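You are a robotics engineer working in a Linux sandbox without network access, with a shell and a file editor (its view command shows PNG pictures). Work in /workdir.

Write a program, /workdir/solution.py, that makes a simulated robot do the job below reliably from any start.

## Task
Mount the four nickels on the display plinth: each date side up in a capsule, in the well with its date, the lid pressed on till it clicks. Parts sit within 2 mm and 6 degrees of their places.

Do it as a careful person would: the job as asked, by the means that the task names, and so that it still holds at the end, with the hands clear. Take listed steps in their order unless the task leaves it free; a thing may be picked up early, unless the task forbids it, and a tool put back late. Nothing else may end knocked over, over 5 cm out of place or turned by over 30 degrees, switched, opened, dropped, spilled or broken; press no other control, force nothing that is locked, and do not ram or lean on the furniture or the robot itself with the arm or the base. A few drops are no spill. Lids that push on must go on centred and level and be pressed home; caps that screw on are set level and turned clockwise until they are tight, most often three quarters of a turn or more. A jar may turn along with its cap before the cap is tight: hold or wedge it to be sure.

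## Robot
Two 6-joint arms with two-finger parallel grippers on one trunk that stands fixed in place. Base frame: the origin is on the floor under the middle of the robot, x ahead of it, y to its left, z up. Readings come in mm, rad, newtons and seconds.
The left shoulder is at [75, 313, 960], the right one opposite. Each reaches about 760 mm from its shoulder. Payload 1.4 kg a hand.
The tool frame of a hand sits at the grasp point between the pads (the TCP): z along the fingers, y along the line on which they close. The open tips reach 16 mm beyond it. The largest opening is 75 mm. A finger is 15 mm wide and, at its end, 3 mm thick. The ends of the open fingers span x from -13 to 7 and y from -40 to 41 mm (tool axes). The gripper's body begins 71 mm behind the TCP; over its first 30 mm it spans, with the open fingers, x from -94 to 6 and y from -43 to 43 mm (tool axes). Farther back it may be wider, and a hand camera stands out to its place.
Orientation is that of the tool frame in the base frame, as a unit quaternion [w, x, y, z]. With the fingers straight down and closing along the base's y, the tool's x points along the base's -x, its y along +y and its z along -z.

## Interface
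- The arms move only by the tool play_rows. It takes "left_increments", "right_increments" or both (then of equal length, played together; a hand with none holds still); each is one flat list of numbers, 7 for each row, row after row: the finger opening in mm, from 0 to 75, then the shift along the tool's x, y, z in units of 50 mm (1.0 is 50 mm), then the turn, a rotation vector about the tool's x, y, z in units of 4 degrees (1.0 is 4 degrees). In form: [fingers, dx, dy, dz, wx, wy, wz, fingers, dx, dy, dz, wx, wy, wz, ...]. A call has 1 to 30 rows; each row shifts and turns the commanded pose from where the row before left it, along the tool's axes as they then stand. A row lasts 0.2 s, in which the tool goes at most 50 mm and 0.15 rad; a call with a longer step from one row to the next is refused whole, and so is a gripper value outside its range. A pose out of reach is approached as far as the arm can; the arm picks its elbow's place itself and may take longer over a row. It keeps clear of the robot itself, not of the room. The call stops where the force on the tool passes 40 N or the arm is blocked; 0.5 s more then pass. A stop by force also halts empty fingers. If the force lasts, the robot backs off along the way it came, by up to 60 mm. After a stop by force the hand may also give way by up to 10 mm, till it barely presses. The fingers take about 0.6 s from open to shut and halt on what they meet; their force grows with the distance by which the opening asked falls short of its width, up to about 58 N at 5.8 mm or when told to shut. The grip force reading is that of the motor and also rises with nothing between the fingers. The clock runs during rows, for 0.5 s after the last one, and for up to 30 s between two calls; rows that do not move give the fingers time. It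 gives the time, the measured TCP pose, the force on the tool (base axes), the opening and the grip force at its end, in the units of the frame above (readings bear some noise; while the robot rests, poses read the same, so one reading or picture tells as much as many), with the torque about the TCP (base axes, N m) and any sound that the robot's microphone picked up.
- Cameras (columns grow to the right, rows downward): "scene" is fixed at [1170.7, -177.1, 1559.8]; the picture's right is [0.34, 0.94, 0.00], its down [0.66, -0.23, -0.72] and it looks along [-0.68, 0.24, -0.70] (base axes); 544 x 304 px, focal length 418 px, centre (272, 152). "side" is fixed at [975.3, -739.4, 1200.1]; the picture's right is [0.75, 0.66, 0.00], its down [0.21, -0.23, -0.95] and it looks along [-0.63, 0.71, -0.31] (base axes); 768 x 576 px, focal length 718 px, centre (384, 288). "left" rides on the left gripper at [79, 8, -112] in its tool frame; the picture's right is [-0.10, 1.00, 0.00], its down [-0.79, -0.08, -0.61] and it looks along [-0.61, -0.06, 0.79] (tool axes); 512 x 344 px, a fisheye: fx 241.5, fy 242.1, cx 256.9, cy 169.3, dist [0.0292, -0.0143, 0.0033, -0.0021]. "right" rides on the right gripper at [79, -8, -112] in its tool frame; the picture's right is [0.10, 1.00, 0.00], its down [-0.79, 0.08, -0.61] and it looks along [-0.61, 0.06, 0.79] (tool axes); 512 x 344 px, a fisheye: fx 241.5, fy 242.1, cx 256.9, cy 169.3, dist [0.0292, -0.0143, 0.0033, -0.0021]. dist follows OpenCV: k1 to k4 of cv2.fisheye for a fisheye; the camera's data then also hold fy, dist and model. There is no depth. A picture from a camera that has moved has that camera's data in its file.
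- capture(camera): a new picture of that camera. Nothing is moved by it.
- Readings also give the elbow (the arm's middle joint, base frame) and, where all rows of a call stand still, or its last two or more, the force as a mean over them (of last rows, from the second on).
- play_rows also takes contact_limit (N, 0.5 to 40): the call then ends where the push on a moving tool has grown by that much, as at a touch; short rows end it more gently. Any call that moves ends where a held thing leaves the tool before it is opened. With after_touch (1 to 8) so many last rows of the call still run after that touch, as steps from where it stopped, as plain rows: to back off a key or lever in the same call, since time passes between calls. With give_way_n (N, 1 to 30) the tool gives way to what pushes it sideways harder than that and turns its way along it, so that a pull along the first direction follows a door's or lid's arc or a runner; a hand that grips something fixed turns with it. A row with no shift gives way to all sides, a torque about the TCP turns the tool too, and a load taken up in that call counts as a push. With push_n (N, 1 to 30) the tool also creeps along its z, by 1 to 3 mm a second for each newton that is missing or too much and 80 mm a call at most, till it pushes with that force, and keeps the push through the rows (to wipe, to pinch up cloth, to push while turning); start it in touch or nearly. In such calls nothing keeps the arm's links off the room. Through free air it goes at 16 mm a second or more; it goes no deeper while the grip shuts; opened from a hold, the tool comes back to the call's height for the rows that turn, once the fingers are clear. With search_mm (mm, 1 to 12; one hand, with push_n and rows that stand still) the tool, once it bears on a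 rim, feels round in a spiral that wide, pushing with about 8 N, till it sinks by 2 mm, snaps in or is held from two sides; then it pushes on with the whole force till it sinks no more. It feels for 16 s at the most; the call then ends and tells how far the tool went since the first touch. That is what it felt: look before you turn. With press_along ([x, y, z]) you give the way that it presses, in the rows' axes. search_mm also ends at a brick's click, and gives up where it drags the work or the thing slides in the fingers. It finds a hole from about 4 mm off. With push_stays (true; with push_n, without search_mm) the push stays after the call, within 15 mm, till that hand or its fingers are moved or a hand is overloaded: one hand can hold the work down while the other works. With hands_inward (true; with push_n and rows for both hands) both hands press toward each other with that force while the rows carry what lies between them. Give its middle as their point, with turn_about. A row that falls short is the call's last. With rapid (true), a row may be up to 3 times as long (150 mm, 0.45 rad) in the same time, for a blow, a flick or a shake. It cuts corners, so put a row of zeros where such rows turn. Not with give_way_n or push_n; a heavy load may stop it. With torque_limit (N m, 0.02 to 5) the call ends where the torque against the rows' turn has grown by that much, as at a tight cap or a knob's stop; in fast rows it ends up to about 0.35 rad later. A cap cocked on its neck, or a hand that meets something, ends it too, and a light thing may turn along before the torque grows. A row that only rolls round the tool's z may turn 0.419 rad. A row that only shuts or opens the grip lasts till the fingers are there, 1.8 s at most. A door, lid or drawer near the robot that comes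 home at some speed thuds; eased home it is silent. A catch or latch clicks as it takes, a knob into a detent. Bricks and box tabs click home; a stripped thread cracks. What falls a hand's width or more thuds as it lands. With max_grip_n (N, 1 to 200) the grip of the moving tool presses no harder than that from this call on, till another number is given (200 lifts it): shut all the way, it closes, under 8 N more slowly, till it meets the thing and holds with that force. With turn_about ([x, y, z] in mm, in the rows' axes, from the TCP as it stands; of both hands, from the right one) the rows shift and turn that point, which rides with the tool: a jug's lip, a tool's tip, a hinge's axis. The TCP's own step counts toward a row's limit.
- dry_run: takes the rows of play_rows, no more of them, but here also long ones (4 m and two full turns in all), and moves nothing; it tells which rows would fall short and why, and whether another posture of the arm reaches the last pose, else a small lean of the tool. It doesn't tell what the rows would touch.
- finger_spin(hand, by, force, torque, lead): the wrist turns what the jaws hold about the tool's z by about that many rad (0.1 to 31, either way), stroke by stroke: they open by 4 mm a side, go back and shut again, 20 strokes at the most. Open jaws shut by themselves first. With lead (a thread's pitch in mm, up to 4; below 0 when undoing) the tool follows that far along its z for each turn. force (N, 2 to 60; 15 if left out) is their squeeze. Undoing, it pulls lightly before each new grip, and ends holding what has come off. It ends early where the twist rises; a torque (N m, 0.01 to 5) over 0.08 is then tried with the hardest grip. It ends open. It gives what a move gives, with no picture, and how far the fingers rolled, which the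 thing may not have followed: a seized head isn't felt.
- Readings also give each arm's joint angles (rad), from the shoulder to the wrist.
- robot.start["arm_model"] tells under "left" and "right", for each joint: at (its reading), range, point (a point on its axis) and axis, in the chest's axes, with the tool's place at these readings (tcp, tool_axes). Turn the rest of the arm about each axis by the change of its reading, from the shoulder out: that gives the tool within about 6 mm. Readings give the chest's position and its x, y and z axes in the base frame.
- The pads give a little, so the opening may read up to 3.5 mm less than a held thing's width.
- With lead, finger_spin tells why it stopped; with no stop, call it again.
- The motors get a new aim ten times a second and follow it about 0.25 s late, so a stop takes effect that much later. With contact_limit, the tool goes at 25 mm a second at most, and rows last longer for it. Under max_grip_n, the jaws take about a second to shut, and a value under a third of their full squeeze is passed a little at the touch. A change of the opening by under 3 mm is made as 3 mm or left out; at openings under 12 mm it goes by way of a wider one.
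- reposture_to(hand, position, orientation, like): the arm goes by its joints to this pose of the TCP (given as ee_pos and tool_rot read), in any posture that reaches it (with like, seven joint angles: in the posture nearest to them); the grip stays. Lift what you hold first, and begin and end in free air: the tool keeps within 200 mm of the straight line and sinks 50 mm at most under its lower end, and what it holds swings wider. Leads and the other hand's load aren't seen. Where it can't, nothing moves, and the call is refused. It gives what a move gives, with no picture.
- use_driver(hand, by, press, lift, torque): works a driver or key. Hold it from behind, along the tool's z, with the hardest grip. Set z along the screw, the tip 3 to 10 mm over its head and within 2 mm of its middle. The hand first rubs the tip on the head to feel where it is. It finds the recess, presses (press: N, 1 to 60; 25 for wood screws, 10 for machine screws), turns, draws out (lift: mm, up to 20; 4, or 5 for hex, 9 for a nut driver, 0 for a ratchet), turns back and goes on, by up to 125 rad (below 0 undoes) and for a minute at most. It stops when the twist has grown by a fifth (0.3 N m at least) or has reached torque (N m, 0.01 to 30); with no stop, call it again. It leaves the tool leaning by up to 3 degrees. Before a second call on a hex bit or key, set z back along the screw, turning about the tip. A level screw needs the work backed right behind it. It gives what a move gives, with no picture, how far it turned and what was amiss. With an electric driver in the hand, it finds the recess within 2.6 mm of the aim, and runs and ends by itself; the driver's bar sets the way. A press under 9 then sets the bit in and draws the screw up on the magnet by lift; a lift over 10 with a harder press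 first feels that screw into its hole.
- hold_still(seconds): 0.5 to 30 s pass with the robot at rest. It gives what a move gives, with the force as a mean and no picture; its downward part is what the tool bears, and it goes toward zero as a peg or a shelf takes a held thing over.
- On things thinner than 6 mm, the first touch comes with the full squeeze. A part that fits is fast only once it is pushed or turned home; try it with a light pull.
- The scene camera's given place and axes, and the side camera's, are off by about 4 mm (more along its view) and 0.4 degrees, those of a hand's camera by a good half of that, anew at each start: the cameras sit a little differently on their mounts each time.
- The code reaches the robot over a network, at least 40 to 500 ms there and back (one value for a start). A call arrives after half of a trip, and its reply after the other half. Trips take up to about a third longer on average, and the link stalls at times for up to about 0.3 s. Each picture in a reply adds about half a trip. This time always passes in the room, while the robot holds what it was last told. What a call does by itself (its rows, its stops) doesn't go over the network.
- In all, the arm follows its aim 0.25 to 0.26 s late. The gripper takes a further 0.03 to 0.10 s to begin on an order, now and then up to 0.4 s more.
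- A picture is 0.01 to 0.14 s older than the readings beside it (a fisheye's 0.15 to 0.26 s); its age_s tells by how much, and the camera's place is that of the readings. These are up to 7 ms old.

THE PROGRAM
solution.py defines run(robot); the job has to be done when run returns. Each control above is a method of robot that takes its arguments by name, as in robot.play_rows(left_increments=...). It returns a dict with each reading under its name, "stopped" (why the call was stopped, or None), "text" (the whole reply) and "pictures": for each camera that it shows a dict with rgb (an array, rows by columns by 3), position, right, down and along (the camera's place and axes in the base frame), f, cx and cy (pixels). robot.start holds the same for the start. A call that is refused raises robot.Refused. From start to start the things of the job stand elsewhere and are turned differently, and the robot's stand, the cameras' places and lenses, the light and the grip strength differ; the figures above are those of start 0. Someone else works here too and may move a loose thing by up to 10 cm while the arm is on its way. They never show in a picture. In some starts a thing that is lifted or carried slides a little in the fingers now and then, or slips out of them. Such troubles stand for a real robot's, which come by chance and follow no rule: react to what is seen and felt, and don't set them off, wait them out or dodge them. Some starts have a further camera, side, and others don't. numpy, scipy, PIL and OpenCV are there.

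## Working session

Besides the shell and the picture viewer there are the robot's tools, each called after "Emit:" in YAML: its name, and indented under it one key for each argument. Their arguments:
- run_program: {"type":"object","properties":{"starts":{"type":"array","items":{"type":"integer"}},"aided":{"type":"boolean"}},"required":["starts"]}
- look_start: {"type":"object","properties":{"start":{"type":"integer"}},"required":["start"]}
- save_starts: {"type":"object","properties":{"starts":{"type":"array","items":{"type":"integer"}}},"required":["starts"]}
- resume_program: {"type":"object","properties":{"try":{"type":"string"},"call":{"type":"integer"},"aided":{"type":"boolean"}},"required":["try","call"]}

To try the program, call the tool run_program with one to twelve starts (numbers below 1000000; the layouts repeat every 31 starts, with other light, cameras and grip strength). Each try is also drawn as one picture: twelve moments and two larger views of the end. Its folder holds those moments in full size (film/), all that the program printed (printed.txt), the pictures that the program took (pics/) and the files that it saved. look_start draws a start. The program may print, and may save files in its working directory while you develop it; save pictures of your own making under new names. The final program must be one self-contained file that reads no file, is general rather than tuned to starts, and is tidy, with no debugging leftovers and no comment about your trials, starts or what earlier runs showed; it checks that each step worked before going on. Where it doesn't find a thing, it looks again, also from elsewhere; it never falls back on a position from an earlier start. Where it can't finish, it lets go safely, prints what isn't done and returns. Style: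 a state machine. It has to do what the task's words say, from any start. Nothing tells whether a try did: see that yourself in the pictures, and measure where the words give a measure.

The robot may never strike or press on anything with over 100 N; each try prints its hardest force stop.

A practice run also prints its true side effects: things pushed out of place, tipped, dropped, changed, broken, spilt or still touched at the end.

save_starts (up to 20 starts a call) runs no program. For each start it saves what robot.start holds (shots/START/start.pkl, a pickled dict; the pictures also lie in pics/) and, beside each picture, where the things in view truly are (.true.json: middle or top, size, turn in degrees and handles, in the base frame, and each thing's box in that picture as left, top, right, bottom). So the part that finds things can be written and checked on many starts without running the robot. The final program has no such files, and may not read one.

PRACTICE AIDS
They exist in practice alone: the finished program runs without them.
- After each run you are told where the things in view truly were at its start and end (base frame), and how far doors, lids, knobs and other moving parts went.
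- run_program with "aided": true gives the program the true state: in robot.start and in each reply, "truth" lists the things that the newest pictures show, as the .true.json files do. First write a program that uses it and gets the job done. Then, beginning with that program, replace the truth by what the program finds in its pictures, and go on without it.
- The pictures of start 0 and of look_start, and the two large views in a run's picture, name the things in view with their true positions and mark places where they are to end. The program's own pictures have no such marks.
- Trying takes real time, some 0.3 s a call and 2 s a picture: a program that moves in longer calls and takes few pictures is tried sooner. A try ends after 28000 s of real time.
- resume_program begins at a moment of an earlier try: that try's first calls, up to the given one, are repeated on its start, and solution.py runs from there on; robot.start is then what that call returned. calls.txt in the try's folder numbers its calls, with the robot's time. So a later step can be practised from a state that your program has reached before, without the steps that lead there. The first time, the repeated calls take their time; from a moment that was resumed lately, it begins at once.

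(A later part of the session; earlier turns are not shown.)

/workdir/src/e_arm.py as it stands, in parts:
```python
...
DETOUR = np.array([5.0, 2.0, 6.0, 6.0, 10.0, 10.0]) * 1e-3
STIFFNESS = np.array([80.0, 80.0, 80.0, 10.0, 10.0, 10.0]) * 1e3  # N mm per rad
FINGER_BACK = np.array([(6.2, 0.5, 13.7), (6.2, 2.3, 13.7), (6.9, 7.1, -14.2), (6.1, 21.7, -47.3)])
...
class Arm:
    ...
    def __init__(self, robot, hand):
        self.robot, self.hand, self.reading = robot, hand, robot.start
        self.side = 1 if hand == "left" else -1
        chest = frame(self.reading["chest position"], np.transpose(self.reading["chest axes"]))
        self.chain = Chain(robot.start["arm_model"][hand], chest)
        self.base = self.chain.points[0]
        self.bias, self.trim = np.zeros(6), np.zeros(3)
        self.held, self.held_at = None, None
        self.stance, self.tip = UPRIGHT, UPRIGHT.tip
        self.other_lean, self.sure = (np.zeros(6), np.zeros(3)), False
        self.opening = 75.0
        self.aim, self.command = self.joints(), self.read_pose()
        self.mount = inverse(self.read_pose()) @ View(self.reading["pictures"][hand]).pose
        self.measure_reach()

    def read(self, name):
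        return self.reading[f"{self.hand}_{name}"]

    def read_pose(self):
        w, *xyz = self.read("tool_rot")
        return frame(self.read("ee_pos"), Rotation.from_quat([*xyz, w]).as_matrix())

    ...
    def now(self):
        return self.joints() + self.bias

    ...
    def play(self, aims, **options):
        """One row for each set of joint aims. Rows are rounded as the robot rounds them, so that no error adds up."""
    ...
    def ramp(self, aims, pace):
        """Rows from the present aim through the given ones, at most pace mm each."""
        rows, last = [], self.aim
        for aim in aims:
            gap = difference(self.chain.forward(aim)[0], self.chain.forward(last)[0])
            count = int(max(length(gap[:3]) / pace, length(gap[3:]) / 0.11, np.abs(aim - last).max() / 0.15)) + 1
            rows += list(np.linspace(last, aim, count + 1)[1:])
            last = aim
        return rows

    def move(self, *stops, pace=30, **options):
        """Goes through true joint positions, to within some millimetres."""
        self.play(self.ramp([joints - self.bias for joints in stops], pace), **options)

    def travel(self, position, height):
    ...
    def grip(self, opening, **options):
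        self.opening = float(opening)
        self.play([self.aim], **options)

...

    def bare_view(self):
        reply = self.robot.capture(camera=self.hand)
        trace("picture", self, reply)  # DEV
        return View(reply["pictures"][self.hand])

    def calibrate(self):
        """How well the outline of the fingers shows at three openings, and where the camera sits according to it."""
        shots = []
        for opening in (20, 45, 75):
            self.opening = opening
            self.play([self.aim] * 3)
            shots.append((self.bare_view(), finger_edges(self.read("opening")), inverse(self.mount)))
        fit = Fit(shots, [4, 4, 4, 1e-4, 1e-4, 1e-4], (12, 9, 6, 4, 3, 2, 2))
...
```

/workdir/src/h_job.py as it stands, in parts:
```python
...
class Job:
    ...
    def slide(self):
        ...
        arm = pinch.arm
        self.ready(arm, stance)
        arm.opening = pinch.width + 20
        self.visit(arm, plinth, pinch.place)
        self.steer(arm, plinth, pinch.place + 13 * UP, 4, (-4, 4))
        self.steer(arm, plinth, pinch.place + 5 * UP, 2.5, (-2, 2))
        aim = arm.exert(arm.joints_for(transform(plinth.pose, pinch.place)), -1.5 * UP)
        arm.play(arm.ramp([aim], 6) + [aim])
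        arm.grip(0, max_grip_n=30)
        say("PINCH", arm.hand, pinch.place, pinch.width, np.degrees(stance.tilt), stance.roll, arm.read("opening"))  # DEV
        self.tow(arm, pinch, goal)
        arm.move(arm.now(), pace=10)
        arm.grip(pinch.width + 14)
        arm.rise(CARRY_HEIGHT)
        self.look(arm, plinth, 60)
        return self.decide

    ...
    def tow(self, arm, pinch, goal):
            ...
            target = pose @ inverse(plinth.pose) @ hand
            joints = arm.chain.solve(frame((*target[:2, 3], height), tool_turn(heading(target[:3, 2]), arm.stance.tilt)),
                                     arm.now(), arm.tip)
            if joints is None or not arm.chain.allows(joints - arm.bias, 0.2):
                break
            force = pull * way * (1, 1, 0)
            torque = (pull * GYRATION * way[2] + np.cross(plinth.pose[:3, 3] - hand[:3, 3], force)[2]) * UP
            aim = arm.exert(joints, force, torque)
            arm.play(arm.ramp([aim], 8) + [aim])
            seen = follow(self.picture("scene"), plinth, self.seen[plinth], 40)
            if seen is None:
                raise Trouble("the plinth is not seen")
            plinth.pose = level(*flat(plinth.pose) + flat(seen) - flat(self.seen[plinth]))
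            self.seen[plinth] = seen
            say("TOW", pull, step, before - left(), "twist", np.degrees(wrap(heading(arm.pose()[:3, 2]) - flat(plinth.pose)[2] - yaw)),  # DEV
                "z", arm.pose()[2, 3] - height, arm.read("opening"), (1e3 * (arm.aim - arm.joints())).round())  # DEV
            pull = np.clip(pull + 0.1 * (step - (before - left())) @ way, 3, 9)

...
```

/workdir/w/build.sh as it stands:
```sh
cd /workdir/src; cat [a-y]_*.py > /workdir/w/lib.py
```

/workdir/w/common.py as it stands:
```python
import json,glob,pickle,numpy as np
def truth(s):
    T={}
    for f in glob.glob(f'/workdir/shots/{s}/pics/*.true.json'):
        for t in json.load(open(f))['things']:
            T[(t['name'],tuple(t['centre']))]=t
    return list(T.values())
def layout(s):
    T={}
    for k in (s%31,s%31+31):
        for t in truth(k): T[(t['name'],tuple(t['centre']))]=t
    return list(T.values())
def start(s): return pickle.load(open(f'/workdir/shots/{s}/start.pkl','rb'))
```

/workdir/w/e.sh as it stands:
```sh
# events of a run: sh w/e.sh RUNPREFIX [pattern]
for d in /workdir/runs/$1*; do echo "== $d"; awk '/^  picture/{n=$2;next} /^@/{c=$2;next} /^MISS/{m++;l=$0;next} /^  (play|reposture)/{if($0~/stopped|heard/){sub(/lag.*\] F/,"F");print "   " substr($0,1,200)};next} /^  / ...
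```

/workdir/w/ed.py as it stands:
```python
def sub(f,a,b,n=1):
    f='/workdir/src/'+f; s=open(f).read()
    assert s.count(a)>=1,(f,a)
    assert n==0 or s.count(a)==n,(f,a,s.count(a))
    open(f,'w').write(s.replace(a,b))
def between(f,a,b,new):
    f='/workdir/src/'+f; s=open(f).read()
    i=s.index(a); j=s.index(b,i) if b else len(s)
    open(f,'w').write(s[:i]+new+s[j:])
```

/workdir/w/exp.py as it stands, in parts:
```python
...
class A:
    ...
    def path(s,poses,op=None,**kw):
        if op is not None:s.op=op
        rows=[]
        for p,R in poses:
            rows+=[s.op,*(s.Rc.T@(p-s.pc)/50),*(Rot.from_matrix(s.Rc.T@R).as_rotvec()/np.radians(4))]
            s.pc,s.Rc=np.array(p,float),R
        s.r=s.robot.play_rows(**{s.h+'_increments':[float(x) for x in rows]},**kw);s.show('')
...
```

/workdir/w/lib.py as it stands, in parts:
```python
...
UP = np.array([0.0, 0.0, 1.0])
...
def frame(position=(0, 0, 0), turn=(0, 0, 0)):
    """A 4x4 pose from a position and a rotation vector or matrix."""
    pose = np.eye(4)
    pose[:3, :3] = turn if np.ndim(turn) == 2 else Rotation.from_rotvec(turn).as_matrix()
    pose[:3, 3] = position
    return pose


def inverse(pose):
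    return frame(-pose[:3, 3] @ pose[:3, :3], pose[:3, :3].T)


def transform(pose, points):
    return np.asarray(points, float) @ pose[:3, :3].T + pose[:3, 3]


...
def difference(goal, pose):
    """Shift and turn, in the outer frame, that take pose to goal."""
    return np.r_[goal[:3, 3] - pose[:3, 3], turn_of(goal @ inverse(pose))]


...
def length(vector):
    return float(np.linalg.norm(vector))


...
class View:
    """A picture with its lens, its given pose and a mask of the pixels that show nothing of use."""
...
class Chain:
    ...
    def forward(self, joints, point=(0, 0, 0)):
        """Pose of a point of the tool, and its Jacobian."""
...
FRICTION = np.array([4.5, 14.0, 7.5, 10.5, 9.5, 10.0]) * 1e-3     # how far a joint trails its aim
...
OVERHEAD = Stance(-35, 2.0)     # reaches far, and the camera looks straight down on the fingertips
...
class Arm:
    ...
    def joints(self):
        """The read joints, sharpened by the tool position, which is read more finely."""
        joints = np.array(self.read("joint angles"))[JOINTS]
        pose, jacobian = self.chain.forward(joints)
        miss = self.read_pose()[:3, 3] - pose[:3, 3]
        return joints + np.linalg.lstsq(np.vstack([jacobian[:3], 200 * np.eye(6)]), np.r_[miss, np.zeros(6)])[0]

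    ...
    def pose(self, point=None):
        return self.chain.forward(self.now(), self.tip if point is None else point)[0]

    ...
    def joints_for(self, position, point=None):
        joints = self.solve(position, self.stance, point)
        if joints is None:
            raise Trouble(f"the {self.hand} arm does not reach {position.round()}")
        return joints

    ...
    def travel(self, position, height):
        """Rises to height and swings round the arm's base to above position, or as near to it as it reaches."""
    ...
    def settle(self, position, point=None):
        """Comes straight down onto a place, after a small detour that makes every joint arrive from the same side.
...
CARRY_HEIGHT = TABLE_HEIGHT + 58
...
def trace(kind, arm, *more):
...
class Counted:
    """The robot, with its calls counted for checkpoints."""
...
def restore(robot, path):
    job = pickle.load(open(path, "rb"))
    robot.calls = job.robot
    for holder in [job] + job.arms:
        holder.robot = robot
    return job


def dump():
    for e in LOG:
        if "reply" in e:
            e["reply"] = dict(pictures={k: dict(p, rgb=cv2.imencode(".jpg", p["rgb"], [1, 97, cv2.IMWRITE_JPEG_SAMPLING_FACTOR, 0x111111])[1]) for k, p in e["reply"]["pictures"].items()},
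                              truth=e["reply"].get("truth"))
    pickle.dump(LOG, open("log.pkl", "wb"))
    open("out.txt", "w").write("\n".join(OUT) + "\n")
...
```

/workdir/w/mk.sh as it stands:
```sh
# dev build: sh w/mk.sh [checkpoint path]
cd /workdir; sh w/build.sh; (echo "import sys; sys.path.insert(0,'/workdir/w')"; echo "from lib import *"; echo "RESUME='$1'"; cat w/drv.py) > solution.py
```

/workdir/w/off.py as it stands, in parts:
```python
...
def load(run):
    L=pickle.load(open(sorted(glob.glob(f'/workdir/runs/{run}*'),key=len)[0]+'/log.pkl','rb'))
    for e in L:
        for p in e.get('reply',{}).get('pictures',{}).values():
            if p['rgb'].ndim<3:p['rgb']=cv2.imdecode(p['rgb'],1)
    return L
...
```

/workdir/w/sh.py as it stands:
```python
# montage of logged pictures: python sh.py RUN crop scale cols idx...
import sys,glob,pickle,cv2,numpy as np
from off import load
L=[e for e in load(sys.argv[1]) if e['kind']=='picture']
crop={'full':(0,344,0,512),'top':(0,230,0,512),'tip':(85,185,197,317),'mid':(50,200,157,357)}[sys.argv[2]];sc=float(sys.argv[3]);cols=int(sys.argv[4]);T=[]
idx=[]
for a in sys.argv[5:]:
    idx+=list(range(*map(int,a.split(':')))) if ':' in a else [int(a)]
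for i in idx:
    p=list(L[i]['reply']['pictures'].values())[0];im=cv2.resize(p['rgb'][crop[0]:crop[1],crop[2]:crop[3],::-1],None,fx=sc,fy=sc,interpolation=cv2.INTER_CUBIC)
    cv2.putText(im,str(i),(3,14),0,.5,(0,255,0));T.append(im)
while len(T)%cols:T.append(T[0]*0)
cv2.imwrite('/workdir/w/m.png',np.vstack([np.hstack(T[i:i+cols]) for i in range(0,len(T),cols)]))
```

```bash
cd /workdir/w; grep -av "^  File\|^    " ../runs/023*/out.txt | tail -n +10 | sed 's/  */ /g' | cut -c1-200
```

```text
SLIDE 12.0 [-96. -32. -57.] offset [-0.32 -4.13 0. ]
 play l 59.6 tip [477.67 350.42 895.77] lag [10.9 13.6 5.3 -8.6 18.7 13.7] F [-2.0, 0.0, 0.3] op 74.5 0.0 
 play l 65.0 tip [594.73 -38.82 892.14] lag [ 12. 56.9 -107.9 60.9 3.8 -3.4] F [-8.5, 6.4, -1.2] op 55.6 0.0 
 picture 1
 locate plinth 437 0.96 [-0.18 -0.28 0.32] [0.22 0.05 0. ] [ 0.18 -0.04 -0.16 0.1 ]
 surprise [ -2.73 21.31 -38.39] [ 6.34 6.62 -1.24] False
 play l 69.7 tip [591.24 -43.68 825.37] lag [ 5.2 18.7 -15. 11.5 -4.4 -3.4] F [-7.1, 5.6, -1.4] op 55.6 0.2 
 picture 2
 locate plinth 428 0.97 [ 0.07 -0.11 -0.08] [ 0.09 -0.02 -0.01] [ 0.18 -0.01 -0.22 0.06]
 surprise [12.22 -5.29 16.23] [-1.44 -1.91 -0.21] False
 play l 74.0 tip [583.27 -44.59 788.46] lag [ 0.2 -0.2 -0.6 -0.4 2.3 -0.4] F [0.1, -0.4, -0.4] op 55.6 0.1 
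MISS [-0.36 -0.21 -0.44]
 picture 3
 locate plinth 171 0.46 [ 3.23 2.45 -3.57] [-0.52 0.46 0.24] [-0.02 -0.02 -0.02 -0.11]
 locate plinth 347 0.9 [ 0.1 -0.01 -0.04] [ 0.01 -0.01 -0.01] [ 0.15 0.04 -0.19 0.07]
 surprise [ 2.56 -2.61 4.4 ] [-0.54 -0.6 -0.17] False
MISS [ 2.69 -2.21 3.95]
 play l 78.1 tip [578.21 -41.48 775.29] lag [ -1.7 4.2 -13.7 0.7 2.3 -0.4] F [-4.4, 3.6, 0.6] op 55.6 0.1 
MISS [-5.6 1.68 -5.61]
 play l 81.8 tip [584.46 -45.32 782.92] lag [-1.6 4.3 -5.6 1.3 2. -2.3] F [1.7, -2.8, -1.4] op 55.6 0.1 
MISS [ 1.32 -0.74 2.02]
 picture 4
 locate plinth 316 0.86 [0.15 0.11 0.19] [ 0.06 -0.03 0.01] [ 0.13 0.02 -0.2 0.08]
MISS [ 1.18 -0.86 1.83]
 play l 84.6 tip [579.21 -43.1 773.41] lag [-0.9 23.4 11.9 12.8 -2.5 -3.4] F [1.8, -2.9, 5.3] op 55.6 0.1 
 play l 86.4 tip [579.32 -42.83 773.12] lag [-1. 26.2 3.3 21.8 -4.5 -3.4] F [-1.6, 0.6, 3.3] op 33.8 30.0 
PINCH left [-75. -21.95 15.9 ] 36.1 42.0 -0.31 33.8
 play l 88.7 tip [570. -46.1 774.19] lag [ 24.9 6.2 20.2 95. -92. -20.5] F [7.4, -1.7, 1.2] op 34.0 31.3 
 picture 5
 follow plinth 424 0.93
TOW 5.5 [-10.44 -3.48 -8.65] [-6.63 -3.77 -6.45] twist -2.62 z 1.06 34.0 [ 25. 6. 20. 95. -92. -21.]
 play l 90.7 tip [561.59 -45.34 773.88] lag [ 26.4 8.3 25.7 109.2 -102.1 -22.4] F [4.0, 1.1, 2.2] op 34.0 32.3 
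 picture 6
 follow plinth 427 0.94
TOW 5.91 [-11.17 -2.16 -8.31] [-8.55 -5.61 -6.92] twist -3.41 z 0.76 34.0 [ 26. 8. 26. 109. -102. -22.]
 play l 92.9 tip [553.92 -41.05 773.46] lag [ 20.8 7.8 39.8 116.3 -86.6 -26.3] F [7.3, -1.9, 1.9] op 34.0 31.5 
 picture 7
 follow plinth 419 0.92
TOW 6.15 [-11.6 0.46 -8.83] [-9.32 -4.72 -8.28] twist -3.36 z 0.33 34.0 [ 21. 8. 40. 116. -87. -26.]
 play l 95.0 tip [544.87 -35.23 772.71] lag [ 16.2 15.3 30.7 135.8 -82.7 -26.3] F [6.4, -4.1, 1.6] op 34.0 31.2 
 picture 8
 follow plinth 416 0.91
TOW 6.38 [-12.16 1.88 -8.74] [-11.12 -3.72 -9.27] twist -2.39 z -0.41 34.0 [ 16. 15. 31. 136. -83. -26.]
 play l 97.0 tip [537.41 -31.26 772.48] lag [ 17.8 9.2 44.8 130.2 -76. -17.2] F [7.7, -2.1, 2.0] op 34.0 32.3 
 picture 9
 follow plinth 410 0.9
TOW 6.5 [-12.18 1.89 -8.71] [-10.58 -3.98 -8.39] twist -2.96 z -0.64 34.0 [ 18. 9. 45. 130. -76. -17.]
 play l 99.0 tip [529.68 -27.39 772.66] lag [ 16.7 14.2 37.6 141.9 -70.9 -17.7] F [6.4, -3.4, 1.9] op 34.0 31.1 
 picture 10
 follow plinth 410 0.9
TOW 6.73 [-12.09 2.37 -9.02] [-12.76 -5.45 -10.39] twist -2.7 z -0.46 34.0 [ 17. 14. 38. 142. -71. -18.]
 play l 102.5 tip [521.79 -24.33 778.03] lag [ 15.7 26. 36.9 137.1 -35.9 18.4] F [-0.6, 0.2, 1.2] op 0.0 11.9 stopped in row 3 (left hand): the held thing left the tool; the commanded pose is now the 
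Traceback (most recent call last):
lib.Trouble: stopped in row 3 (left hand): the held thing left the tool; the commanded pose is now the measured one
```

View /workdir/runs/023_start2/film.png

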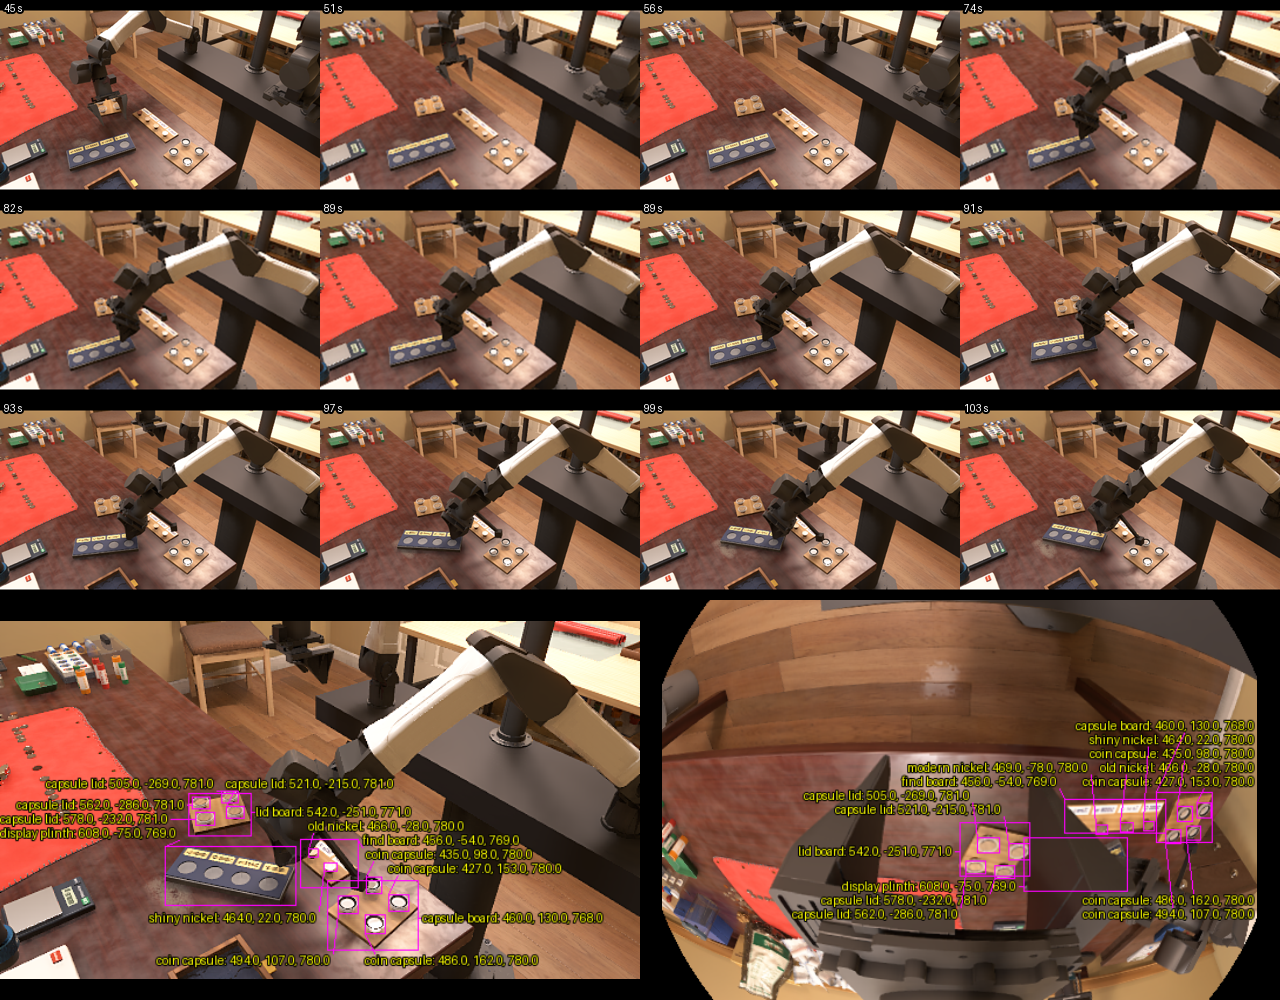

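```bash
cd /workdir/w; cat > t13.py <<'E'
from off import *
for run in sys.argv[1:]:
  L=load(run);S=pickle.load(open(sorted(glob.glob(f'/workdir/runs/{run}*/job*.pkl'))[0],'rb'))
  arms={a.hand:a for a in S.arms}
  R=S.arms[0].robot
  from common import start
  s=int(glob.glob(f'/workdir/runs/{run}*')[0].split('start')[1]);st=start(s)
  for e in L:
    if e['kind']=='picture' and e['hand'] in e['reply']['pictures']:
        h=e['hand'];p=e['reply']['pictures'][h]
        w,*xyz=st[h+'_tool_rot'];m=inverse(frame(st[h+'_ee_pos'],Rotation.from_quat([*xyz,w]).as_matrix()))@View(st['pictures'][h]).pose
        d=difference(View(p).pose@inverse(m),arms[h].chain.forward(e['q'])[0])
        print(run,e['n'],d[:3],np.degrees(d[3:]),p.get('age_s'),(1e3*(e['aim']-e['q'])).round(),e['q'])
E
python t13.py 022 023 020
```

```text
022 1 [-3.14  1.5  -6.39] [ 0.82  0.93 -0.13] 0.167 [  7.  51. -97.  62.   2.  -7.] [0.62 1.14 0.6  0.7  1.84 0.32]
022 2 [ 0.96 -0.74  5.58] [-0.31 -0.58 -0.05] 0.195 [-1. -1. 34. -6. -8. -5.] [0.62 1.27 0.4  0.6  1.82 0.31]
023 1 [-2.91  0.26 -5.26] [ 0.61  0.73 -0.12] 0.173 [  12.   57. -108.   61.    4.   -3.] [0.62 1.11 0.55 0.78 1.83 0.31]
023 2 [-1.62  1.04 -4.4 ] [ 0.59  0.57 -0.02] 0.194 [  5.  19. -15.  11.  -4.  -3.] [0.64 1.04 0.86 0.38 1.81 0.31]
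023 3 [ 0.15 -0.01  0.5 ] [ 0.08 -0.11 -0.01] 0.174 [ 0. -0. -1. -0.  2. -0.] [0.65 1.08 0.96 0.29 1.8  0.31]
023 4 [0.11 0.05 0.14] [ 0.06 -0.03 -0.02] 0.164 [-2.  4. -6.  1.  2. -2.] [0.65 1.1  0.96 0.29 1.8  0.31]
020 0 [ 0.2  -0.07 -0.14] [ 0.05 -0.12  0.03] 0.18 [-3. -6.  5. -3. -7. -3.] [-0.1  -0.1   1.96  1.29  1.58  0.  ]
020 1 [ 0.24 -0.19 -0.24] [-0.03 -0.06 -0.06] 0.191 [-3. -5.  4. -3. -8. -5.] [-0.1  -0.1   1.96  1.29  1.58  0.01]
020 2 [ 0.35 -0.09 -0.23] [-0.03 -0.07  0.07] 0.19 [-3. -5.  3. -3. -8. -3.] [-0.1  -0.1   1.96  1.29  1.58  0.  ]
020 3 [-0.49 -0.05  0.08] [ 0.11 -0.01  0.03] 0.184 [-3. -6.  6. -6. -1. -2.] [-0.1  -0.1   1.96  1.29  1.57  0.  ]
020 4 [-0.48  0.02  0.14] [ 0.1  -0.04  0.08] 0.198 [-5. -6.  6. -6. -2. -3.] [-0.09 -0.1   1.96  1.29  1.57  0.  ]
020 5 [-0.13 -0.07  0.14] [ 0.08 -0.01  0.08] 0.2 [-1. -5.  5. -5.  2.  2.] [-0.1  -0.1   1.96  1.29  1.57 -0.  ]
020 6 [0.21 0.28 0.9 ] [ 0.06 -0.16  0.06] 0.186 [  2.  13. -17.  16.   4.   0.] [0.31 0.74 1.63 0.51 1.   2.  ]
020 7 [-0.02 -0.11  0.31] [ 0.05 -0.02  0.02] 0.197 [-11. -20.  11.  -5.   1.  -2.] [0.24 0.7  1.76 0.47 1.01 2.  ]
020 8 [0.34 0.46 0.64] [ 0.12 -0.06  0.  ] 0.185 [-6. 12. -7.  3. -5.  0.] [0.22 1.18 0.78 0.96 1.01 2.  ]
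020 9 [ 0.4  -0.03 -0.11] [ 0.05 -0.09 -0.03] 0.19 [ -5.  19. -18.   4.   4.   0.] [0.18 1.2  0.74 1.   1.02 2.  ]
020 10 [0.07 0.6  0.  ] [ 0.09 -0.11  0.03] 0.189 [-1. 11. -0. -6.  5.  3.] [0.14 1.2  0.72 1.02 1.02 2.  ]
020 12 [-2.06  1.22 -3.75] [ 0.53  0.47 -0.05] 0.164 [  4.  24. -40.  30.   1.  -6.] [0.63 1.22 0.6  0.61 1.84 0.32]
```

```bash
cd /workdir/w; python - <<'E'
from ed import *
sub('e_arm.py','''        self.mount = inverse(self.read_pose()) @ View(self.reading["pictures"][hand]).pose
''','''        self.mount = self.given_mount = inverse(self.read_pose()) @ View(self.reading["pictures"][hand]).pose
''')
sub('e_arm.py','''length(gap[3:]) / 0.11, np.abs(aim - last).max() / 0.15)) + 1''','''length(gap[3:]) / 0.11, np.abs((aim - last) / JOINT_PACE).max())) + 1''')
sub('e_arm.py','''STIFFNESS = ''','''JOINT_PACE = np.array([0.1, 0.07, 0.09, 0.12, 0.15, 0.15])        # in one row
STIFFNESS = ''')
sub('e_arm.py','''        """Goes through true joint positions, to within some millimetres."""
        self.play(self.ramp([joints - self.bias for joints in stops], pace), **options)
''','''        """Goes through true joint positions, to within some millimetres, easing in and out."""
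        rows = np.array([self.aim] + self.ramp([joints - self.bias for joints in stops], pace))
        steps = np.convolve(np.diff(rows, axis=0).T.ravel(), [1.0])
        self.play(list(ndimage.uniform_filter1d(np.pad(rows, ((0, 2), (0, 0)), "edge"), 3, 0, mode="nearest")), **options)
'''.replace('''        steps = np.convolve(np.diff(rows, axis=0).T.ravel(), [1.0])
''',''))
sub('e_arm.py','''    def bare_view(self):
        reply = self.robot.capture(camera=self.hand)
        trace("picture", self, reply)  # DEV
        return View(reply["pictures"][self.hand])
''','''    def bare_view(self):
        """A picture taken at rest, so that the last readings hold for it."""
        for _ in range(4):
            reply = self.robot.capture(camera=self.hand)
            trace("picture", self, reply)  # DEV
            view = View(reply["pictures"][self.hand])
            if length((view.pose @ inverse(self.given_mount) - self.read_pose())[:3, 3]) < 1.2:
                break
            say("  restless")  # DEV
            self.play([self.aim] * 3)
        return view
''')
sub('h_job.py','arm.grip(0, max_grip_n=30)','arm.grip(0, max_grip_n=45)')
sub('h_job.py','''            arm.play(arm.ramp([aim], 8) + [aim])
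            seen =''','''            try:
                arm.play(arm.ramp([aim], 8) + [aim])
            except Trouble as trouble:
                say("TOW", trouble)  # DEV
                break
            seen =''')
sub('h_job.py','''        arm.move(arm.now(), pace=10)
        arm.grip(pinch.width + 14)
''','''        arm.move(arm.now(), pace=10)
        if arm.read("opening") > pinch.width - 7:
            arm.grip(pinch.width + 14)
''')
E
sed -i 's/calibrate|surprise/calibrate|surprise|restless/' e.sh; sh mk.sh
```

```text
(no output)
```

Emit:
run_program:
  starts: [2]
  aided: true

```text
start 2: the program ran to its end; ended at 712 s after 312 calls; force stops 0; side effects: none; picture: runs/024_start2/film.png
truly, at the start (base frame, mm): display plinth middle [673.0, -46.0, 769.0], turned -13.0 degrees; coin capsule middle [427.0, 153.0, 780.0], turned -81.0 degrees; old nickel middle [466.0, -28.0, 780.0], turned -117.0 degrees; coin capsule middle [435.0, 98.0, 780.0], turned -81.0 degrees; dark war nickel middle [472.0, -128.0, 780.0], turned -92.0 degrees; coin capsule middle [486.0, 162.0, 780.0], turned -81.0 degrees; shiny nickel middle [464.0, 22.0, 780.0], turned -67.0 degrees; coin capsule middle [494.0, 107.0, 780.0], turned -81.0 degrees; modern nickel middle [469.0, -78.0, 780.0], turned -42.0 degrees; capsule lid middle [521.0, -215.0, 781.0], turned -106.0 degrees; capsule lid middle [505.0, -269.0, 781.0], turned -106.0 degrees; capsule lid middle [578.0, -232.0, 781.0], turned -106.0 degrees; capsule lid middle [562.0, -286.0, 781.0], turned -106.0 degrees; find board middle [456.0, -54.0, 769.0], turned -87.0 degrees; lid board middle [542.0, -251.0, 771.0], turned -106.0 degrees; capsule board middle [460.0, 130.0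, 768.0], turned -81.0 degrees
truly, at the end (base frame, mm): display plinth middle [576.0, -78.0, 769.0], turned -69.0 degrees; coin capsule middle [577.0, -50.0, 778.0], turned -103.0 degrees; old nickel middle [466.0, -28.0, 780.0], turned -117.0 degrees; coin capsule middle [613.0, -143.0, 778.0], turned -105.0 degrees; dark war nickel middle [578.0, -50.0, 779.0], turned -82.0 degrees; coin capsule middle [486.0, 162.0, 780.0], turned -81.0 degrees; shiny nickel middle [463.0, 22.0, 780.0], turned -67.0 degrees; coin capsule middle [595.0, -97.0, 778.0], turned -106.0 degrees; modern nickel middle [613.0, -143.0, 779.0], turned -50.0 degrees; capsule lid middle [577.0, -50.0, 781.0], turned -91.0 degrees; capsule lid middle [613.0, -143.0, 781.0], turned -96.0 degrees; capsule lid middle [578.0, -232.0, 781.0], turned -106.0 degrees; capsule lid middle [562.0, -286.0, 781.0], turned -106.0 degrees; find board middle [456.0, -54.0, 769.0], turned -87.0 degrees; capsule board middle [460.0, 130.0, 768.0], turned -81.0 degrees; coin case lid middle [719.0, 135.0, 785.0], turned to -0.0 degrees (shut 0.0, open 105.0)
truly, parts that move: coin case lid turns from 0 (shut) to 105 (open) degrees: -0 at the start, -0 to -0 on the way, -0 at the end; scale power button slides from 0 (shut) to 2 (open) mm: -0 at the start, -0 to -0 on the way, -0 at the end; scale tare button slides from 0 (shut) to 2 (open) mm: -0 at the start, -0 to -0 on the way, -0 at the end
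rd) if near() else None
           ~~~~~~~~~^^^^^^^^^^^^
  File "/workdir/w/lib.py", line 858, in look
    raise Trouble(f"the {board.name} board is not seen")
lib.Trouble: the coin board is not seen
```

```bash
cd /workdir/w; sh e.sh 024 | grep -av "DECIDE\|File\|\^\^\|HELD" | cut -c1-170; grep -ac restless ../runs/024*/out.txt; tail -n 42 ../runs/024*/out.txt | head -12| sed 's/  */ /g' | cut -c1-160
```

```text
== /workdir/runs/024_start2
@24/8 SLIDE 12.0 [-96. -32. -57.] offset [-0.41 -4.38 0. ]
@24/14 PINCH left [-75. -21.95 15.9 ] 36.1 42.0 -0.31 33.5 (5 [-1.26 0.9 -0.74])
@24/15 TOW 5.5 [-10.44 -3.48 -8.65] [-6.96 -4.68 -7.75] twist -1.53 z 0.51 33.5 [25. 6. 20. 90. -93. -25.]
@24/16 TOW 5.79 [-11.79 -1.57 -7.8 ] [-10.96 -5.98 -8.2 ] twist -1.1 z 0.56 33.5 [25. 8. 34. 98. -94. -19.]
@24/17 TOW 5.78 [-11.81 0.75 -8.7 ] [-9.75 -3.93 -7.96] twist -1.18 z 0.13 33.5 [19. 11. 30. 121. -81. -30.]
@24/18 TOW 6.02 [-11.88 1.41 -8.89] [-10.38 -3.29 -7.76] twist -1.3 z -0.19 33.5 [14. 8. 43. 115. -86. -30.]
@24/19 TOW 6.25 [-11.45 1.37 -9.38] [-9.42 -4.26 -8.49] twist -2.33 z -0.42 33.8 [18. 7. 40. 128. -74. -26.]
@24/20 TOW 6.51 [-11.98 2.32 -9.13] [-10.91 -4.99 -9.86] twist -2.12 z -0.82 33.8 [17. 10. 41. 135. -74. -25.]
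@24/21 TOW 6.66 [-12.61 3.46 -8.83] [-11.74 -3.8 -9.22] twist -2.11 z -1.54 33.8 [14. 12. 39. 155. -68. -28.]
@24/22 TOW 6.87 [-12.35 3.44 -9.13] [-16.2 -2.62 -10.51] twist -1.82 z -1.72 33.8 [14. 20. 29. 152. -68. -23.]
@24/23 TOW 6.62 [-9.68 1.54 -9.84] [-20.06 -0.79 -12.62] twist -1.29 z -1.56 33.8 [17. 27. 14. 105. -77. -7.]
@24/24 TOW 5.73 [10.37 2.33 2.78] [14.41 6.24 -1.62] twist 7.38 z 0.73 33.5 [-19. -15. -29. -93. 60. 15.]
@24/25 TOW 5.37 [-4.04 -3.91 4.41] [0.98 -2.53 6.42] twist 3.99 z 0.45 33.5 [26. 1. 14. 54. -62. 38.]
@24/26 TOW 5.61 [-5.02 -1.38 -2.02] [-6.59 -1.44 -1.21] twist 2.36 z -0.38 33.5 [36. 21. 13. 106. -101. -13.]
@72/31 DATES (1, 3, 0, 2) 0.24070859 [0.94 0.95 0.95 0.7 ] [1.19 1.23 1.13 0.79 1.1 1.01 1.19 1.21]
@84/31 PICK capsule right capsule [-28. 30. 17.] spare 51.49
@99/34 PUT capsule right plinth [75. 12. 17.72] spare 16.01
@118/40 CHECK capsule True [0.25 -0.35 -0. ] truth coin capsule z 18.0 tilt 0 [0.2 -0.2] (15 [0.46 -0.25 -0.05])
@119/40 PICK coin right coin [25. 12. 19.] spare 127.7
@127/43 PUT coin right plinth [75.25 11.65 23.8 ] spare 13.9
@145/47 CHECK coin True [-0.08 -0.29 0. ] truth modern nickel z 19.0 tilt 0 [0.2 -0.2] (14 [0.03 0.44 -0.48])
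@146/47 PICK lid right lid [-28. 30. 19.] spare 147.24
@154/50 PUT lid right plinth [75.25 11.65 20.25] spare 13.44
@172/56 CHECK lid True [-0.81 -0.15 0. ] truth capsule lid z 22.0 tilt 0 [0.2 -0.2] (12 [0.45 0.12 -0.2 ])
     play r 414.4 tip [ 616.78 -142.96  777.59] F [-2.1, -2.2, 13.6] op 2.7 0.1  heard: snap
@173/58 PRESS 13 True [21. 94. 51. 64. 135. 2.] (5 [-0.3 -0.36 -1.18])
@173/59 PRESSED True [-0.83 -0.73] truth capsule lid z 21.0 tilt 0 [0.2 -0.2]
@185/59 PICK capsule right capsule [28. 30. 17.] spare 12.84
@199/64 PUT capsule right plinth [-25. 12. 16.98] spare 16.12
@210/68 CHECK capsule True [0.5 -0.45 -0. ] truth coin capsule z 18.0 tilt 0 [0.5 -0.5] (7 [0.43 -0.11 -1.2 ])
@211/68 PICK coin right coin [75. 12. 19.] spare 142.68
@224/73 PUT coin right plinth [-24.5 11.55 23.3 ] spare 14.84
@240/77 CHECK coin True [-1.9 -0.52 0. ] truth dark war nickel z 19.0 tilt 0 [-0.8 -1. ] (12 [0.45 0.48 -0.47])
@241/77 PICK lid right lid [28. 30. 19.] spare 119.99
@250/80 PUT lid right plinth [-24.5 11.55 21.52] spare 14.97
@262/86 CHECK lid True [-1.29 -0.29 0. ] truth capsule lid z 22.0 tilt 0 [-0.8 -1. ] (8 [0.21 -0.15 -1.16])
     play r 615.6 tip [580.27 -51.27 778.13] F [0.7, -2.5, 13.6] op 4.3 0.2  heard: snap
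@265/88 PRESS 13 True [18. 99. 42. 68. 134. 3.] (4 [-0.74 -0.24 0.7 ])
@265/89 PRESSED True [-0.84 -0.1 ] truth capsule lid z 21.0 tilt 0 [-0.8 -1. ]
@276/89 PICK capsule right capsule [-28. -30. 17.] spare -2.1
@287/92 PUT capsule right plinth [25. 12. 20.55] spare 15.71
@305/97 CHECK capsule True [-0.65 -0.76 -0. ] truth coin capsule z 18.0 tilt 0 [-0.5 -1.1] (14 [0.38 -0.19 0.29])
@306/97 PICK coin right coin [-75. 12. 19.] spare 76.32
@306/99 Traceback (most recent call last): (3 [0.15 -0.89 -0.42])
@306/99  state=state()
@306/99  if not sight(arm, part, self.steer(arm, board, part.place + (kind.height + 7) * UP, 4, (-4, 4))):
@306/99  view = self.look(arm, board) if near() else None
@306/99  raise Trouble(f"the {board.name} board is not seen")
@306/99 lib.Trouble: the coin board is not seen
@306/99 
5
 play r 692.3 tip [601.15 -98.39 779.24] lag [-0.8 0.5 -4. 2.8 -2.4 -4. ] F [-1.2, -1.3, 0.9] op 30.5 18.5 
MISS [-0.09 -0.35 -0.06]
 picture 96
 locate plinth 220 0.99 [-0.47 -0.16 -0.35] [-0.02 0.02 0.02] [ 0.24 -0.03 -0.07 -0.02]
MISS [ 0.38 -0.19 0.29]
 play r 694.0 tip [601.65 -98.94 779.7 ] lag [ 0. 0.3 -3.3 2.6 -2.6 -4. ] F [0.6, -0.3, -0.2] op 38.3 0.0 
 play r 695.8 tip [598.01 -99.42 791.03] lag [ -0.7 -19.2 -4.6 2.9 -2.7 -4. ] F [-0.2, 0.0, -1.5] op 38.3 0.0 
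@ 305 check
 picture 97
 locate plinth 243 1.0 [0.48 0.73 0.56] [ 0.03 0.14 -0.07] [ 0.25 -0. -0.07 0.04]
 sight capsule 96 1.0 [-0.65 -0.76] [ 0.09 -0.17] -> [24.35 11.24 15.5 ]
CHECK capsule True [-0.65 -0.76 -0. ] truth coin capsule z 18.0 tilt 0 [-0.5 -1.1]
```

```bash
cd /workdir/w; f=../runs/024*/out.txt; awk '/^@ 276/,/^@ 305/' $f | sed 's/  */ /g; s/\[ /[/g; s/ F \[.*op/ op/' | grep -av "^ picture" | cut -c1-130; python sh.py 024 full 1 2 98 99
```

```text
@ 276 pick
PICK capsule right capsule [-28. -30. 17.] spare -2.1
 play r 624.9 tip [492.76 93.73 822.64] lag [6.2 18.9 -22.6 12.5 3.7 0.1] op 42.1 0.1 
 locate capsule 235 0.97 [-0.8 1.5 0.49] [-0.95 -0.48 0.34] [0.03 0. 0.04 -0.14]
 surprise [-0.16 -3.48 -0.53] [-0.63 0.86 -0.34] False
 sight capsule 96 1.0 [-0.02 0.05] [0.14 -0.17] -> [-28.02 -29.95 17. ]
 play r 629.2 tip [497.31 102.83 787.7 ] lag [-1. 0.2 -10.4 2.6 -2.6 -6.9] op 42.1 0.1 
MISS [-1.68 1.63 -2.3 ]
 locate capsule 228 0.97 [-2.15 -2.19 0.8 ] [-0.04 -0.05 -0.28] [-0.01 0. 0.03 -0.07]
MISS [0.46 3.83 -3.1 ]
 sight capsule 96 1.0 [-0.02 0.02] [0.14 -0.13] -> [-28.05 -29.93 17. ]
 play r 633.1 tip [503.94 101.52 780.85] lag [0.3 -3.5 5. -4.2 -5.4 -4. ] op 42.1 0.0 
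MISS [-2.46 -3.52 2.05]
 play r 636.6 tip [500.45 103.58 780.29] lag [-0.8 6.1 -11.5 7.5 -5. -4. ] op 42.1 0.1 
MISS [0.13 -0.42 1.49]
 play r 640.1 tip [499.54 103.11 777.61] lag [-0.8 -4.1 3.2 -4.7 -4.8 -1.9] op 42.1 0.1 
MISS [-0.19 0.56 -1.19]
 play r 643.5 tip [500.61 104.25 778.64] lag [-1.1 -16.8 29.8 -18.6 -2.8 -1.8] op 42.1 0.0 
MISS [0.77 -0.68 -0.16]
 locate capsule 226 0.95 [0.68 0.37 -0.03] [-0.03 0.09 0.09] [-0.05 0. 0.02 -0.04]
MISS [0.08 -1.05 -0.13]
 sight capsule 96 1.0 [0. 0.] [0.1 -0.1] -> [-28.04 -29.92 17. ]
 play r 645.7 tip [499.32 103.89 775.75] lag [-2. -14.6 14.7 -9.3 -3.3 -2. ] op 30.5 18.4 
HELD [0.02 0. 1.25] 30.5
 play r 648.0 tip [496.75 101.84 805. ] lag [0.9 -14.6 -18.6 14.3 0.6 -1.9] op 30.5 18.7 
@ 287 put
PUT capsule right plinth [25. 12. 20.55] spare 15.71
 play r 652.4 tip [599.4 -96. 807.65] lag [-4.9 -13.5 -8.6 6.2 -6. 0.1] op 30.5 18.3 
 locate plinth 230 1.0 [0.02 0.07 -0.01] [-0.11 0.01 -0. ] [0.23 -0.02 -0.09 0.03]
 surprise [2.43 4.01 1.44] [0.45 -0.79 0.39] False
 held capsule 83 1.0 [-0.79 -0.03] [0.13 -0.05] -> [-28.83 -29.96 17. ]
 play r 656.5 tip [601.37 -98.94 788.14] lag [-0.3 -3.6 1.3 -2. -0.8 -0.2] op 30.5 18.6 
MISS [-0.6 -0.66 -0.16]
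 locate plinth 223 0.98 [-0.03 -0.55 -0.21] [-0.06 -0.09 0.05] [0.27 -0.01 -0.09 0.02]
MISS [-0.57 -0.11 0.05]
 held capsule 83 1.0 [-0. -0.] [0.13 -0.06] -> [-28.05 -29.93 17. ]
 play r 660.5 tip [601.93 -99.09 780.27] lag [-1.2 2.1 -5.8 6. -2.7 -4. ] op 30.5 18.5 
MISS [-0.16 0.12 0.97]
 locate plinth 219 1.0 [-1.62 -0.41 -0.37] [-0.09 0.02 0.14] [0.24 -0.01 -0.08 -0.01]
MISS [1.46 0.52 1.34]
 play r 664.4 tip [599.18 -97.44 779.01] lag [-1.9 3.2 -5.4 -3.7 -5.6 -5. ] op 30.5 18.3 
MISS [-1.71 -1.82 -0.29]
 play r 668.0 tip [601.05 -96.93 780.49] lag [-2.9 6.1 -7.6 1.9 -3.8 -4.1] op 30.5 18.7 
MISS [-1.49 0.09 1.18]
 play r 671.5 tip [602.48 -98.85 781.08] lag [0.3 -2.2 13.7 -15.8 -0.7 -0. ] op 30.5 18.4 
MISS [0.83 0.71 1.77]
 play r 675.0 tip [602.23 -97.19 777.39] lag [-2.9 -2.5 2.4 3. -3.5 -5. ] op 30.5 18.5 
MISS [-0.8 1.09 -1.91]
 play r 678.4 tip [601.82 -97.61 777.24] lag [-2.4 -3.7 -1.8 10. -0.4 -4. ] op 30.5 18.2 
MISS [-0.57 0.55 -2.06]
 play r 681.9 tip [600.87 -97.73 779.69] lag [-4.3 3.4 -7.6 8.1 -5.5 -5. ] op 30.5 18.2 
MISS [-0.82 -0.37 0.38]
 play r 685.3 tip [602.3 -99.72 780.15] lag [-0.6 -2.3 5.9 -3. -3.7 -4. ] op 30.5 18.5 
MISS [1.57 0.22 0.85]
 play r 688.7 tip [600.7 -99.43 778.26] lag [0.1 0.8 -8.8 8.1 -2.6 -4. ] op 30.5 18.1 
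MISS [0.7 -1.16 -1.04]
 play r 692.3 tip [601.15 -98.39 779.24] lag [-0.8 0.5 -4. 2.8 -2.4 -4. ] op 30.5 18.5 
MISS [-0.09 -0.35 -0.06]
 locate plinth 220 0.99 [-0.47 -0.16 -0.35] [-0.02 0.02 0.02] [0.24 -0.03 -0.07 -0.02]
MISS [0.38 -0.19 0.29]
 play r 694.0 tip [601.65 -98.94 779.7 ] lag [0. 0.3 -3.3 2.6 -2.6 -4. ] op 38.3 0.0 
 play r 695.8 tip [598.01 -99.42 791.03] lag [-0.7 -19.2 -4.6 2.9 -2.7 -4. ] op 38.3 0.0 
@ 305 check
```

View /workdir/w/m.png

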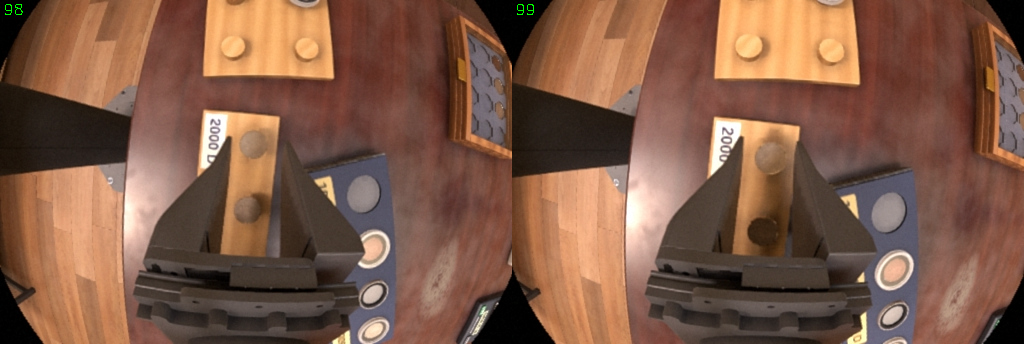

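```bash
cd /workdir/w; cat > t14.py <<'E'
from off import *
from common import start
for run in sys.argv[1:]:
  L=load(run);s=int(glob.glob(f'/workdir/runs/{run}*')[0].split('start')[1]);st=start(s%31)
  chest=frame(st["chest position"], np.transpose(st["chest axes"]))
  ch={h:Chain(st['arm_model'][h],chest) for h in('left','right')}
  rows=[];last=None
  for e in L:
    if e['kind']=='play':
        a=ch[e['hand']].forward(e['aim'],OVERHEAD.tip)[0][:3,3];p=ch[e['hand']].forward(e['q'],OVERHEAD.tip)[0][:3,3]
        if last is not None and length(a-last[0])<12 and e['t']-last[1]>3.1 and abs(abs(e['q'][5])-2)<.1 and e['t']-last[1]<4.6 and length(p-a)<6:
            r=(p-ch[e['hand']].points[0])*(1,1,0);r/=length(r)
            rows.append([e['q'][2],(p-a)@r,(p-a)@np.cross(UP,r),(p-a)[2],*(1e3*(e['aim']-e['q']))])
        last=a,e['t']
  R=np.array(rows)
  for lo,hi in((0,.55),(.55,.75),(.75,1),(1,1.4),(1.4,3)):
    m=(R[:,0]>=lo)&(R[:,0]<hi)
    if m.sum()>3:print(run,lo,m.sum(),'mean',R[m,1:].mean(0).round(1),'sd',R[m,1:].std(0).round(1))
E
python t14.py 024 017 016_start22 
```

```text
024 0.55 4 mean [-0.2 -0.3 -1.4 -0.6 -4.5  6.6 -5.  -4.5 -2.9] sd [ 0.4  0.4  0.7  0.5  8.1 14.8  9.3  1.   1.1]
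024 0.75 63 mean [ 0.1 -0.1 -0.1 -0.5  0.6 -0.8  0.7 -2.1 -3.1] sd [0.9 0.7 1.5 1.3 3.6 6.9 7.1 2.5 2. ]
024 1 8 mean [-0.1 -0.2 -1.5 -0.5 -2.5  0.7  0.1 -3.  -3.2] sd [0.7 0.3 1.5 0.9 3.3 3.3 3.9 1.9 1.6]
024 1.4 10 mean [-0.4  0.  -0.9 -0.8 -0.7 -1.1  0.1 -2.7 -3.7] sd [0.7 0.3 0.7 0.8 1.9 2.2 2.9 1.5 2. ]
017 0.55 10 mean [-0.6  0.2 -0.8 -0.4 -0.2 -2.2 -0.4 -1.  -2. ] sd [0.5 0.6 0.5 1.1 3.6 7.9 6.4 2.3 0.9]
017 1 16 mean [-0.5 -0.5 -0.9 -0.5 -0.7 -0.9 -0.9  2.3  2.3] sd [0.8 0.4 0.7 1.  3.2 4.4 2.8 2.  1.6]
017 1.4 29 mean [-0.7 -0.2 -1.2 -0.5 -2.  -0.9 -0.5  1.7  1.5] sd [0.8 0.6 0.5 1.6 2.1 2.3 3.7 2.1 2.4]
016_start22 1 12 mean [-0.  -0.7 -0.3 -0.7  0.6 -1.4  1.2  2.   2.7] sd [0.6 0.5 0.9 1.1 3.1 5.6 4.8 1.7 1.7]
016_start22 1.4 21 mean [-0.6 -0.2 -1.1 -0.3 -1.7 -1.3  0.7  1.6  1.6] sd [1.  0.5 0.7 1.4 2.2 2.6 4.4 2.  2.1]
```

```bash
cd /workdir/w; sh build.sh; cat > ../solution.py <<'E'
import sys; sys.path.insert(0,'/workdir/w')
from lib import *
def run(robot):
    robot=Counted(robot);job=restore(robot,'/workdir/runs/024_start2/job287.pkl')
    arm=job.errand.arm;rng=np.random.default_rng(0);R=[]
    p=transform(job.plinth.pose,job.errand.place)*(1,1,0)+800*UP
    arm.travel(p,CARRY_HEIGHT);arm.settle(p)
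    for alpha,n in((0.6,3),(0.8,3),(1.0,2),(0.4,8)):
      for i in range(22):
        q0=arm.joints();goal=arm.joints_for(p+rng.normal(0,.8,3))-arm.bias;e=goal-q0
        lead=goal+alpha*FRICTION*np.clip(e/1e-3,-1,1)
        arm.play([lead]*n+[goal]);q1=arm.joints()
        if i%4==3:
            arm.play([goal]*3)
        R.append((alpha,q0,goal,q1,arm.joints()))
    pickle.dump((R,arm.chain),open('R.pkl','wb'))
E
```

```text
(no output)
```

Emit:
resume_program:
  try: "runs/024_start2"
  call: 287

```text
start 2: the program ran to its end; ended at 850 s after 110 calls; force stops 0; side effects: capsule is still touched; picture: runs/025_start2/film.png
truly, at the start (base frame, mm): display plinth middle [673.0, -46.0, 769.0], turned -13.0 degrees; coin capsule middle [427.0, 153.0, 780.0], turned -81.0 degrees; old nickel middle [466.0, -28.0, 780.0], turned -117.0 degrees; coin capsule middle [435.0, 98.0, 780.0], turned -81.0 degrees; dark war nickel middle [472.0, -128.0, 780.0], turned -92.0 degrees; coin capsule middle [486.0, 162.0, 780.0], turned -81.0 degrees; shiny nickel middle [464.0, 22.0, 780.0], turned -67.0 degrees; coin capsule middle [494.0, 107.0, 780.0], turned -81.0 degrees; modern nickel middle [469.0, -78.0, 780.0], turned -42.0 degrees; capsule lid middle [521.0, -215.0, 781.0], turned -106.0 degrees; capsule lid middle [505.0, -269.0, 781.0], turned -106.0 degrees; capsule lid middle [578.0, -232.0, 781.0], turned -106.0 degrees; capsule lid middle [562.0, -286.0, 781.0], turned -106.0 degrees; find board middle [456.0, -54.0, 769.0], turned -87.0 degrees; lid board middle [542.0, -251.0, 771.0], turned -106.0 degrees; capsule board middle [460.0, 130.0, 768.0], turned -81.0 degrees
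truly, at the end (base frame, mm): display plinth middle [576.0, -78.0, 769.0], turned -69.0 degrees; coin capsule middle [577.0, -50.0, 778.0], turned -103.0 degrees; old nickel middle [466.0, -28.0, 780.0], turned -117.0 degrees; coin capsule middle [613.0, -143.0, 778.0], turned -105.0 degrees; dark war nickel middle [578.0, -50.0, 779.0], turned -82.0 degrees; coin capsule middle [486.0, 162.0, 780.0], turned -81.0 degrees; shiny nickel middle [463.0, 22.0, 780.0], turned -67.0 degrees; coin capsule middle [600.0, -94.0, 807.0], turned -108.0 degrees; modern nickel middle [613.0, -143.0, 779.0], turned -50.0 degrees; capsule lid middle [577.0, -50.0, 781.0], turned -91.0 degrees; capsule lid middle [613.0, -143.0, 781.0], turned -96.0 degrees; capsule lid middle [578.0, -232.0, 781.0], turned -106.0 degrees; capsule lid middle [562.0, -286.0, 781.0], turned -106.0 degrees; find board middle [456.0, -54.0, 769.0], turned -87.0 degrees; lid board middle [542.0, -251.0, 771.0], turned -106.0 degrees; scale power button middle [828.0, -152.0, 775.0], slid to -0.0 (shut 0.0, open 2.0)
truly, parts that move: coin case lid turns from 0 (shut) to 105 (open) degrees: -0 at the start, -0 to -0 on the way, -0 at the end; scale power button slides from 0 (shut) to 2 (open) mm: -0 at the start, -0 to -0 on the way, -0 at the end; scale tare button slides from 0 (shut) to 2 (open) mm: -0 at the start, -0 to -0 on the way, -0 at the end
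```

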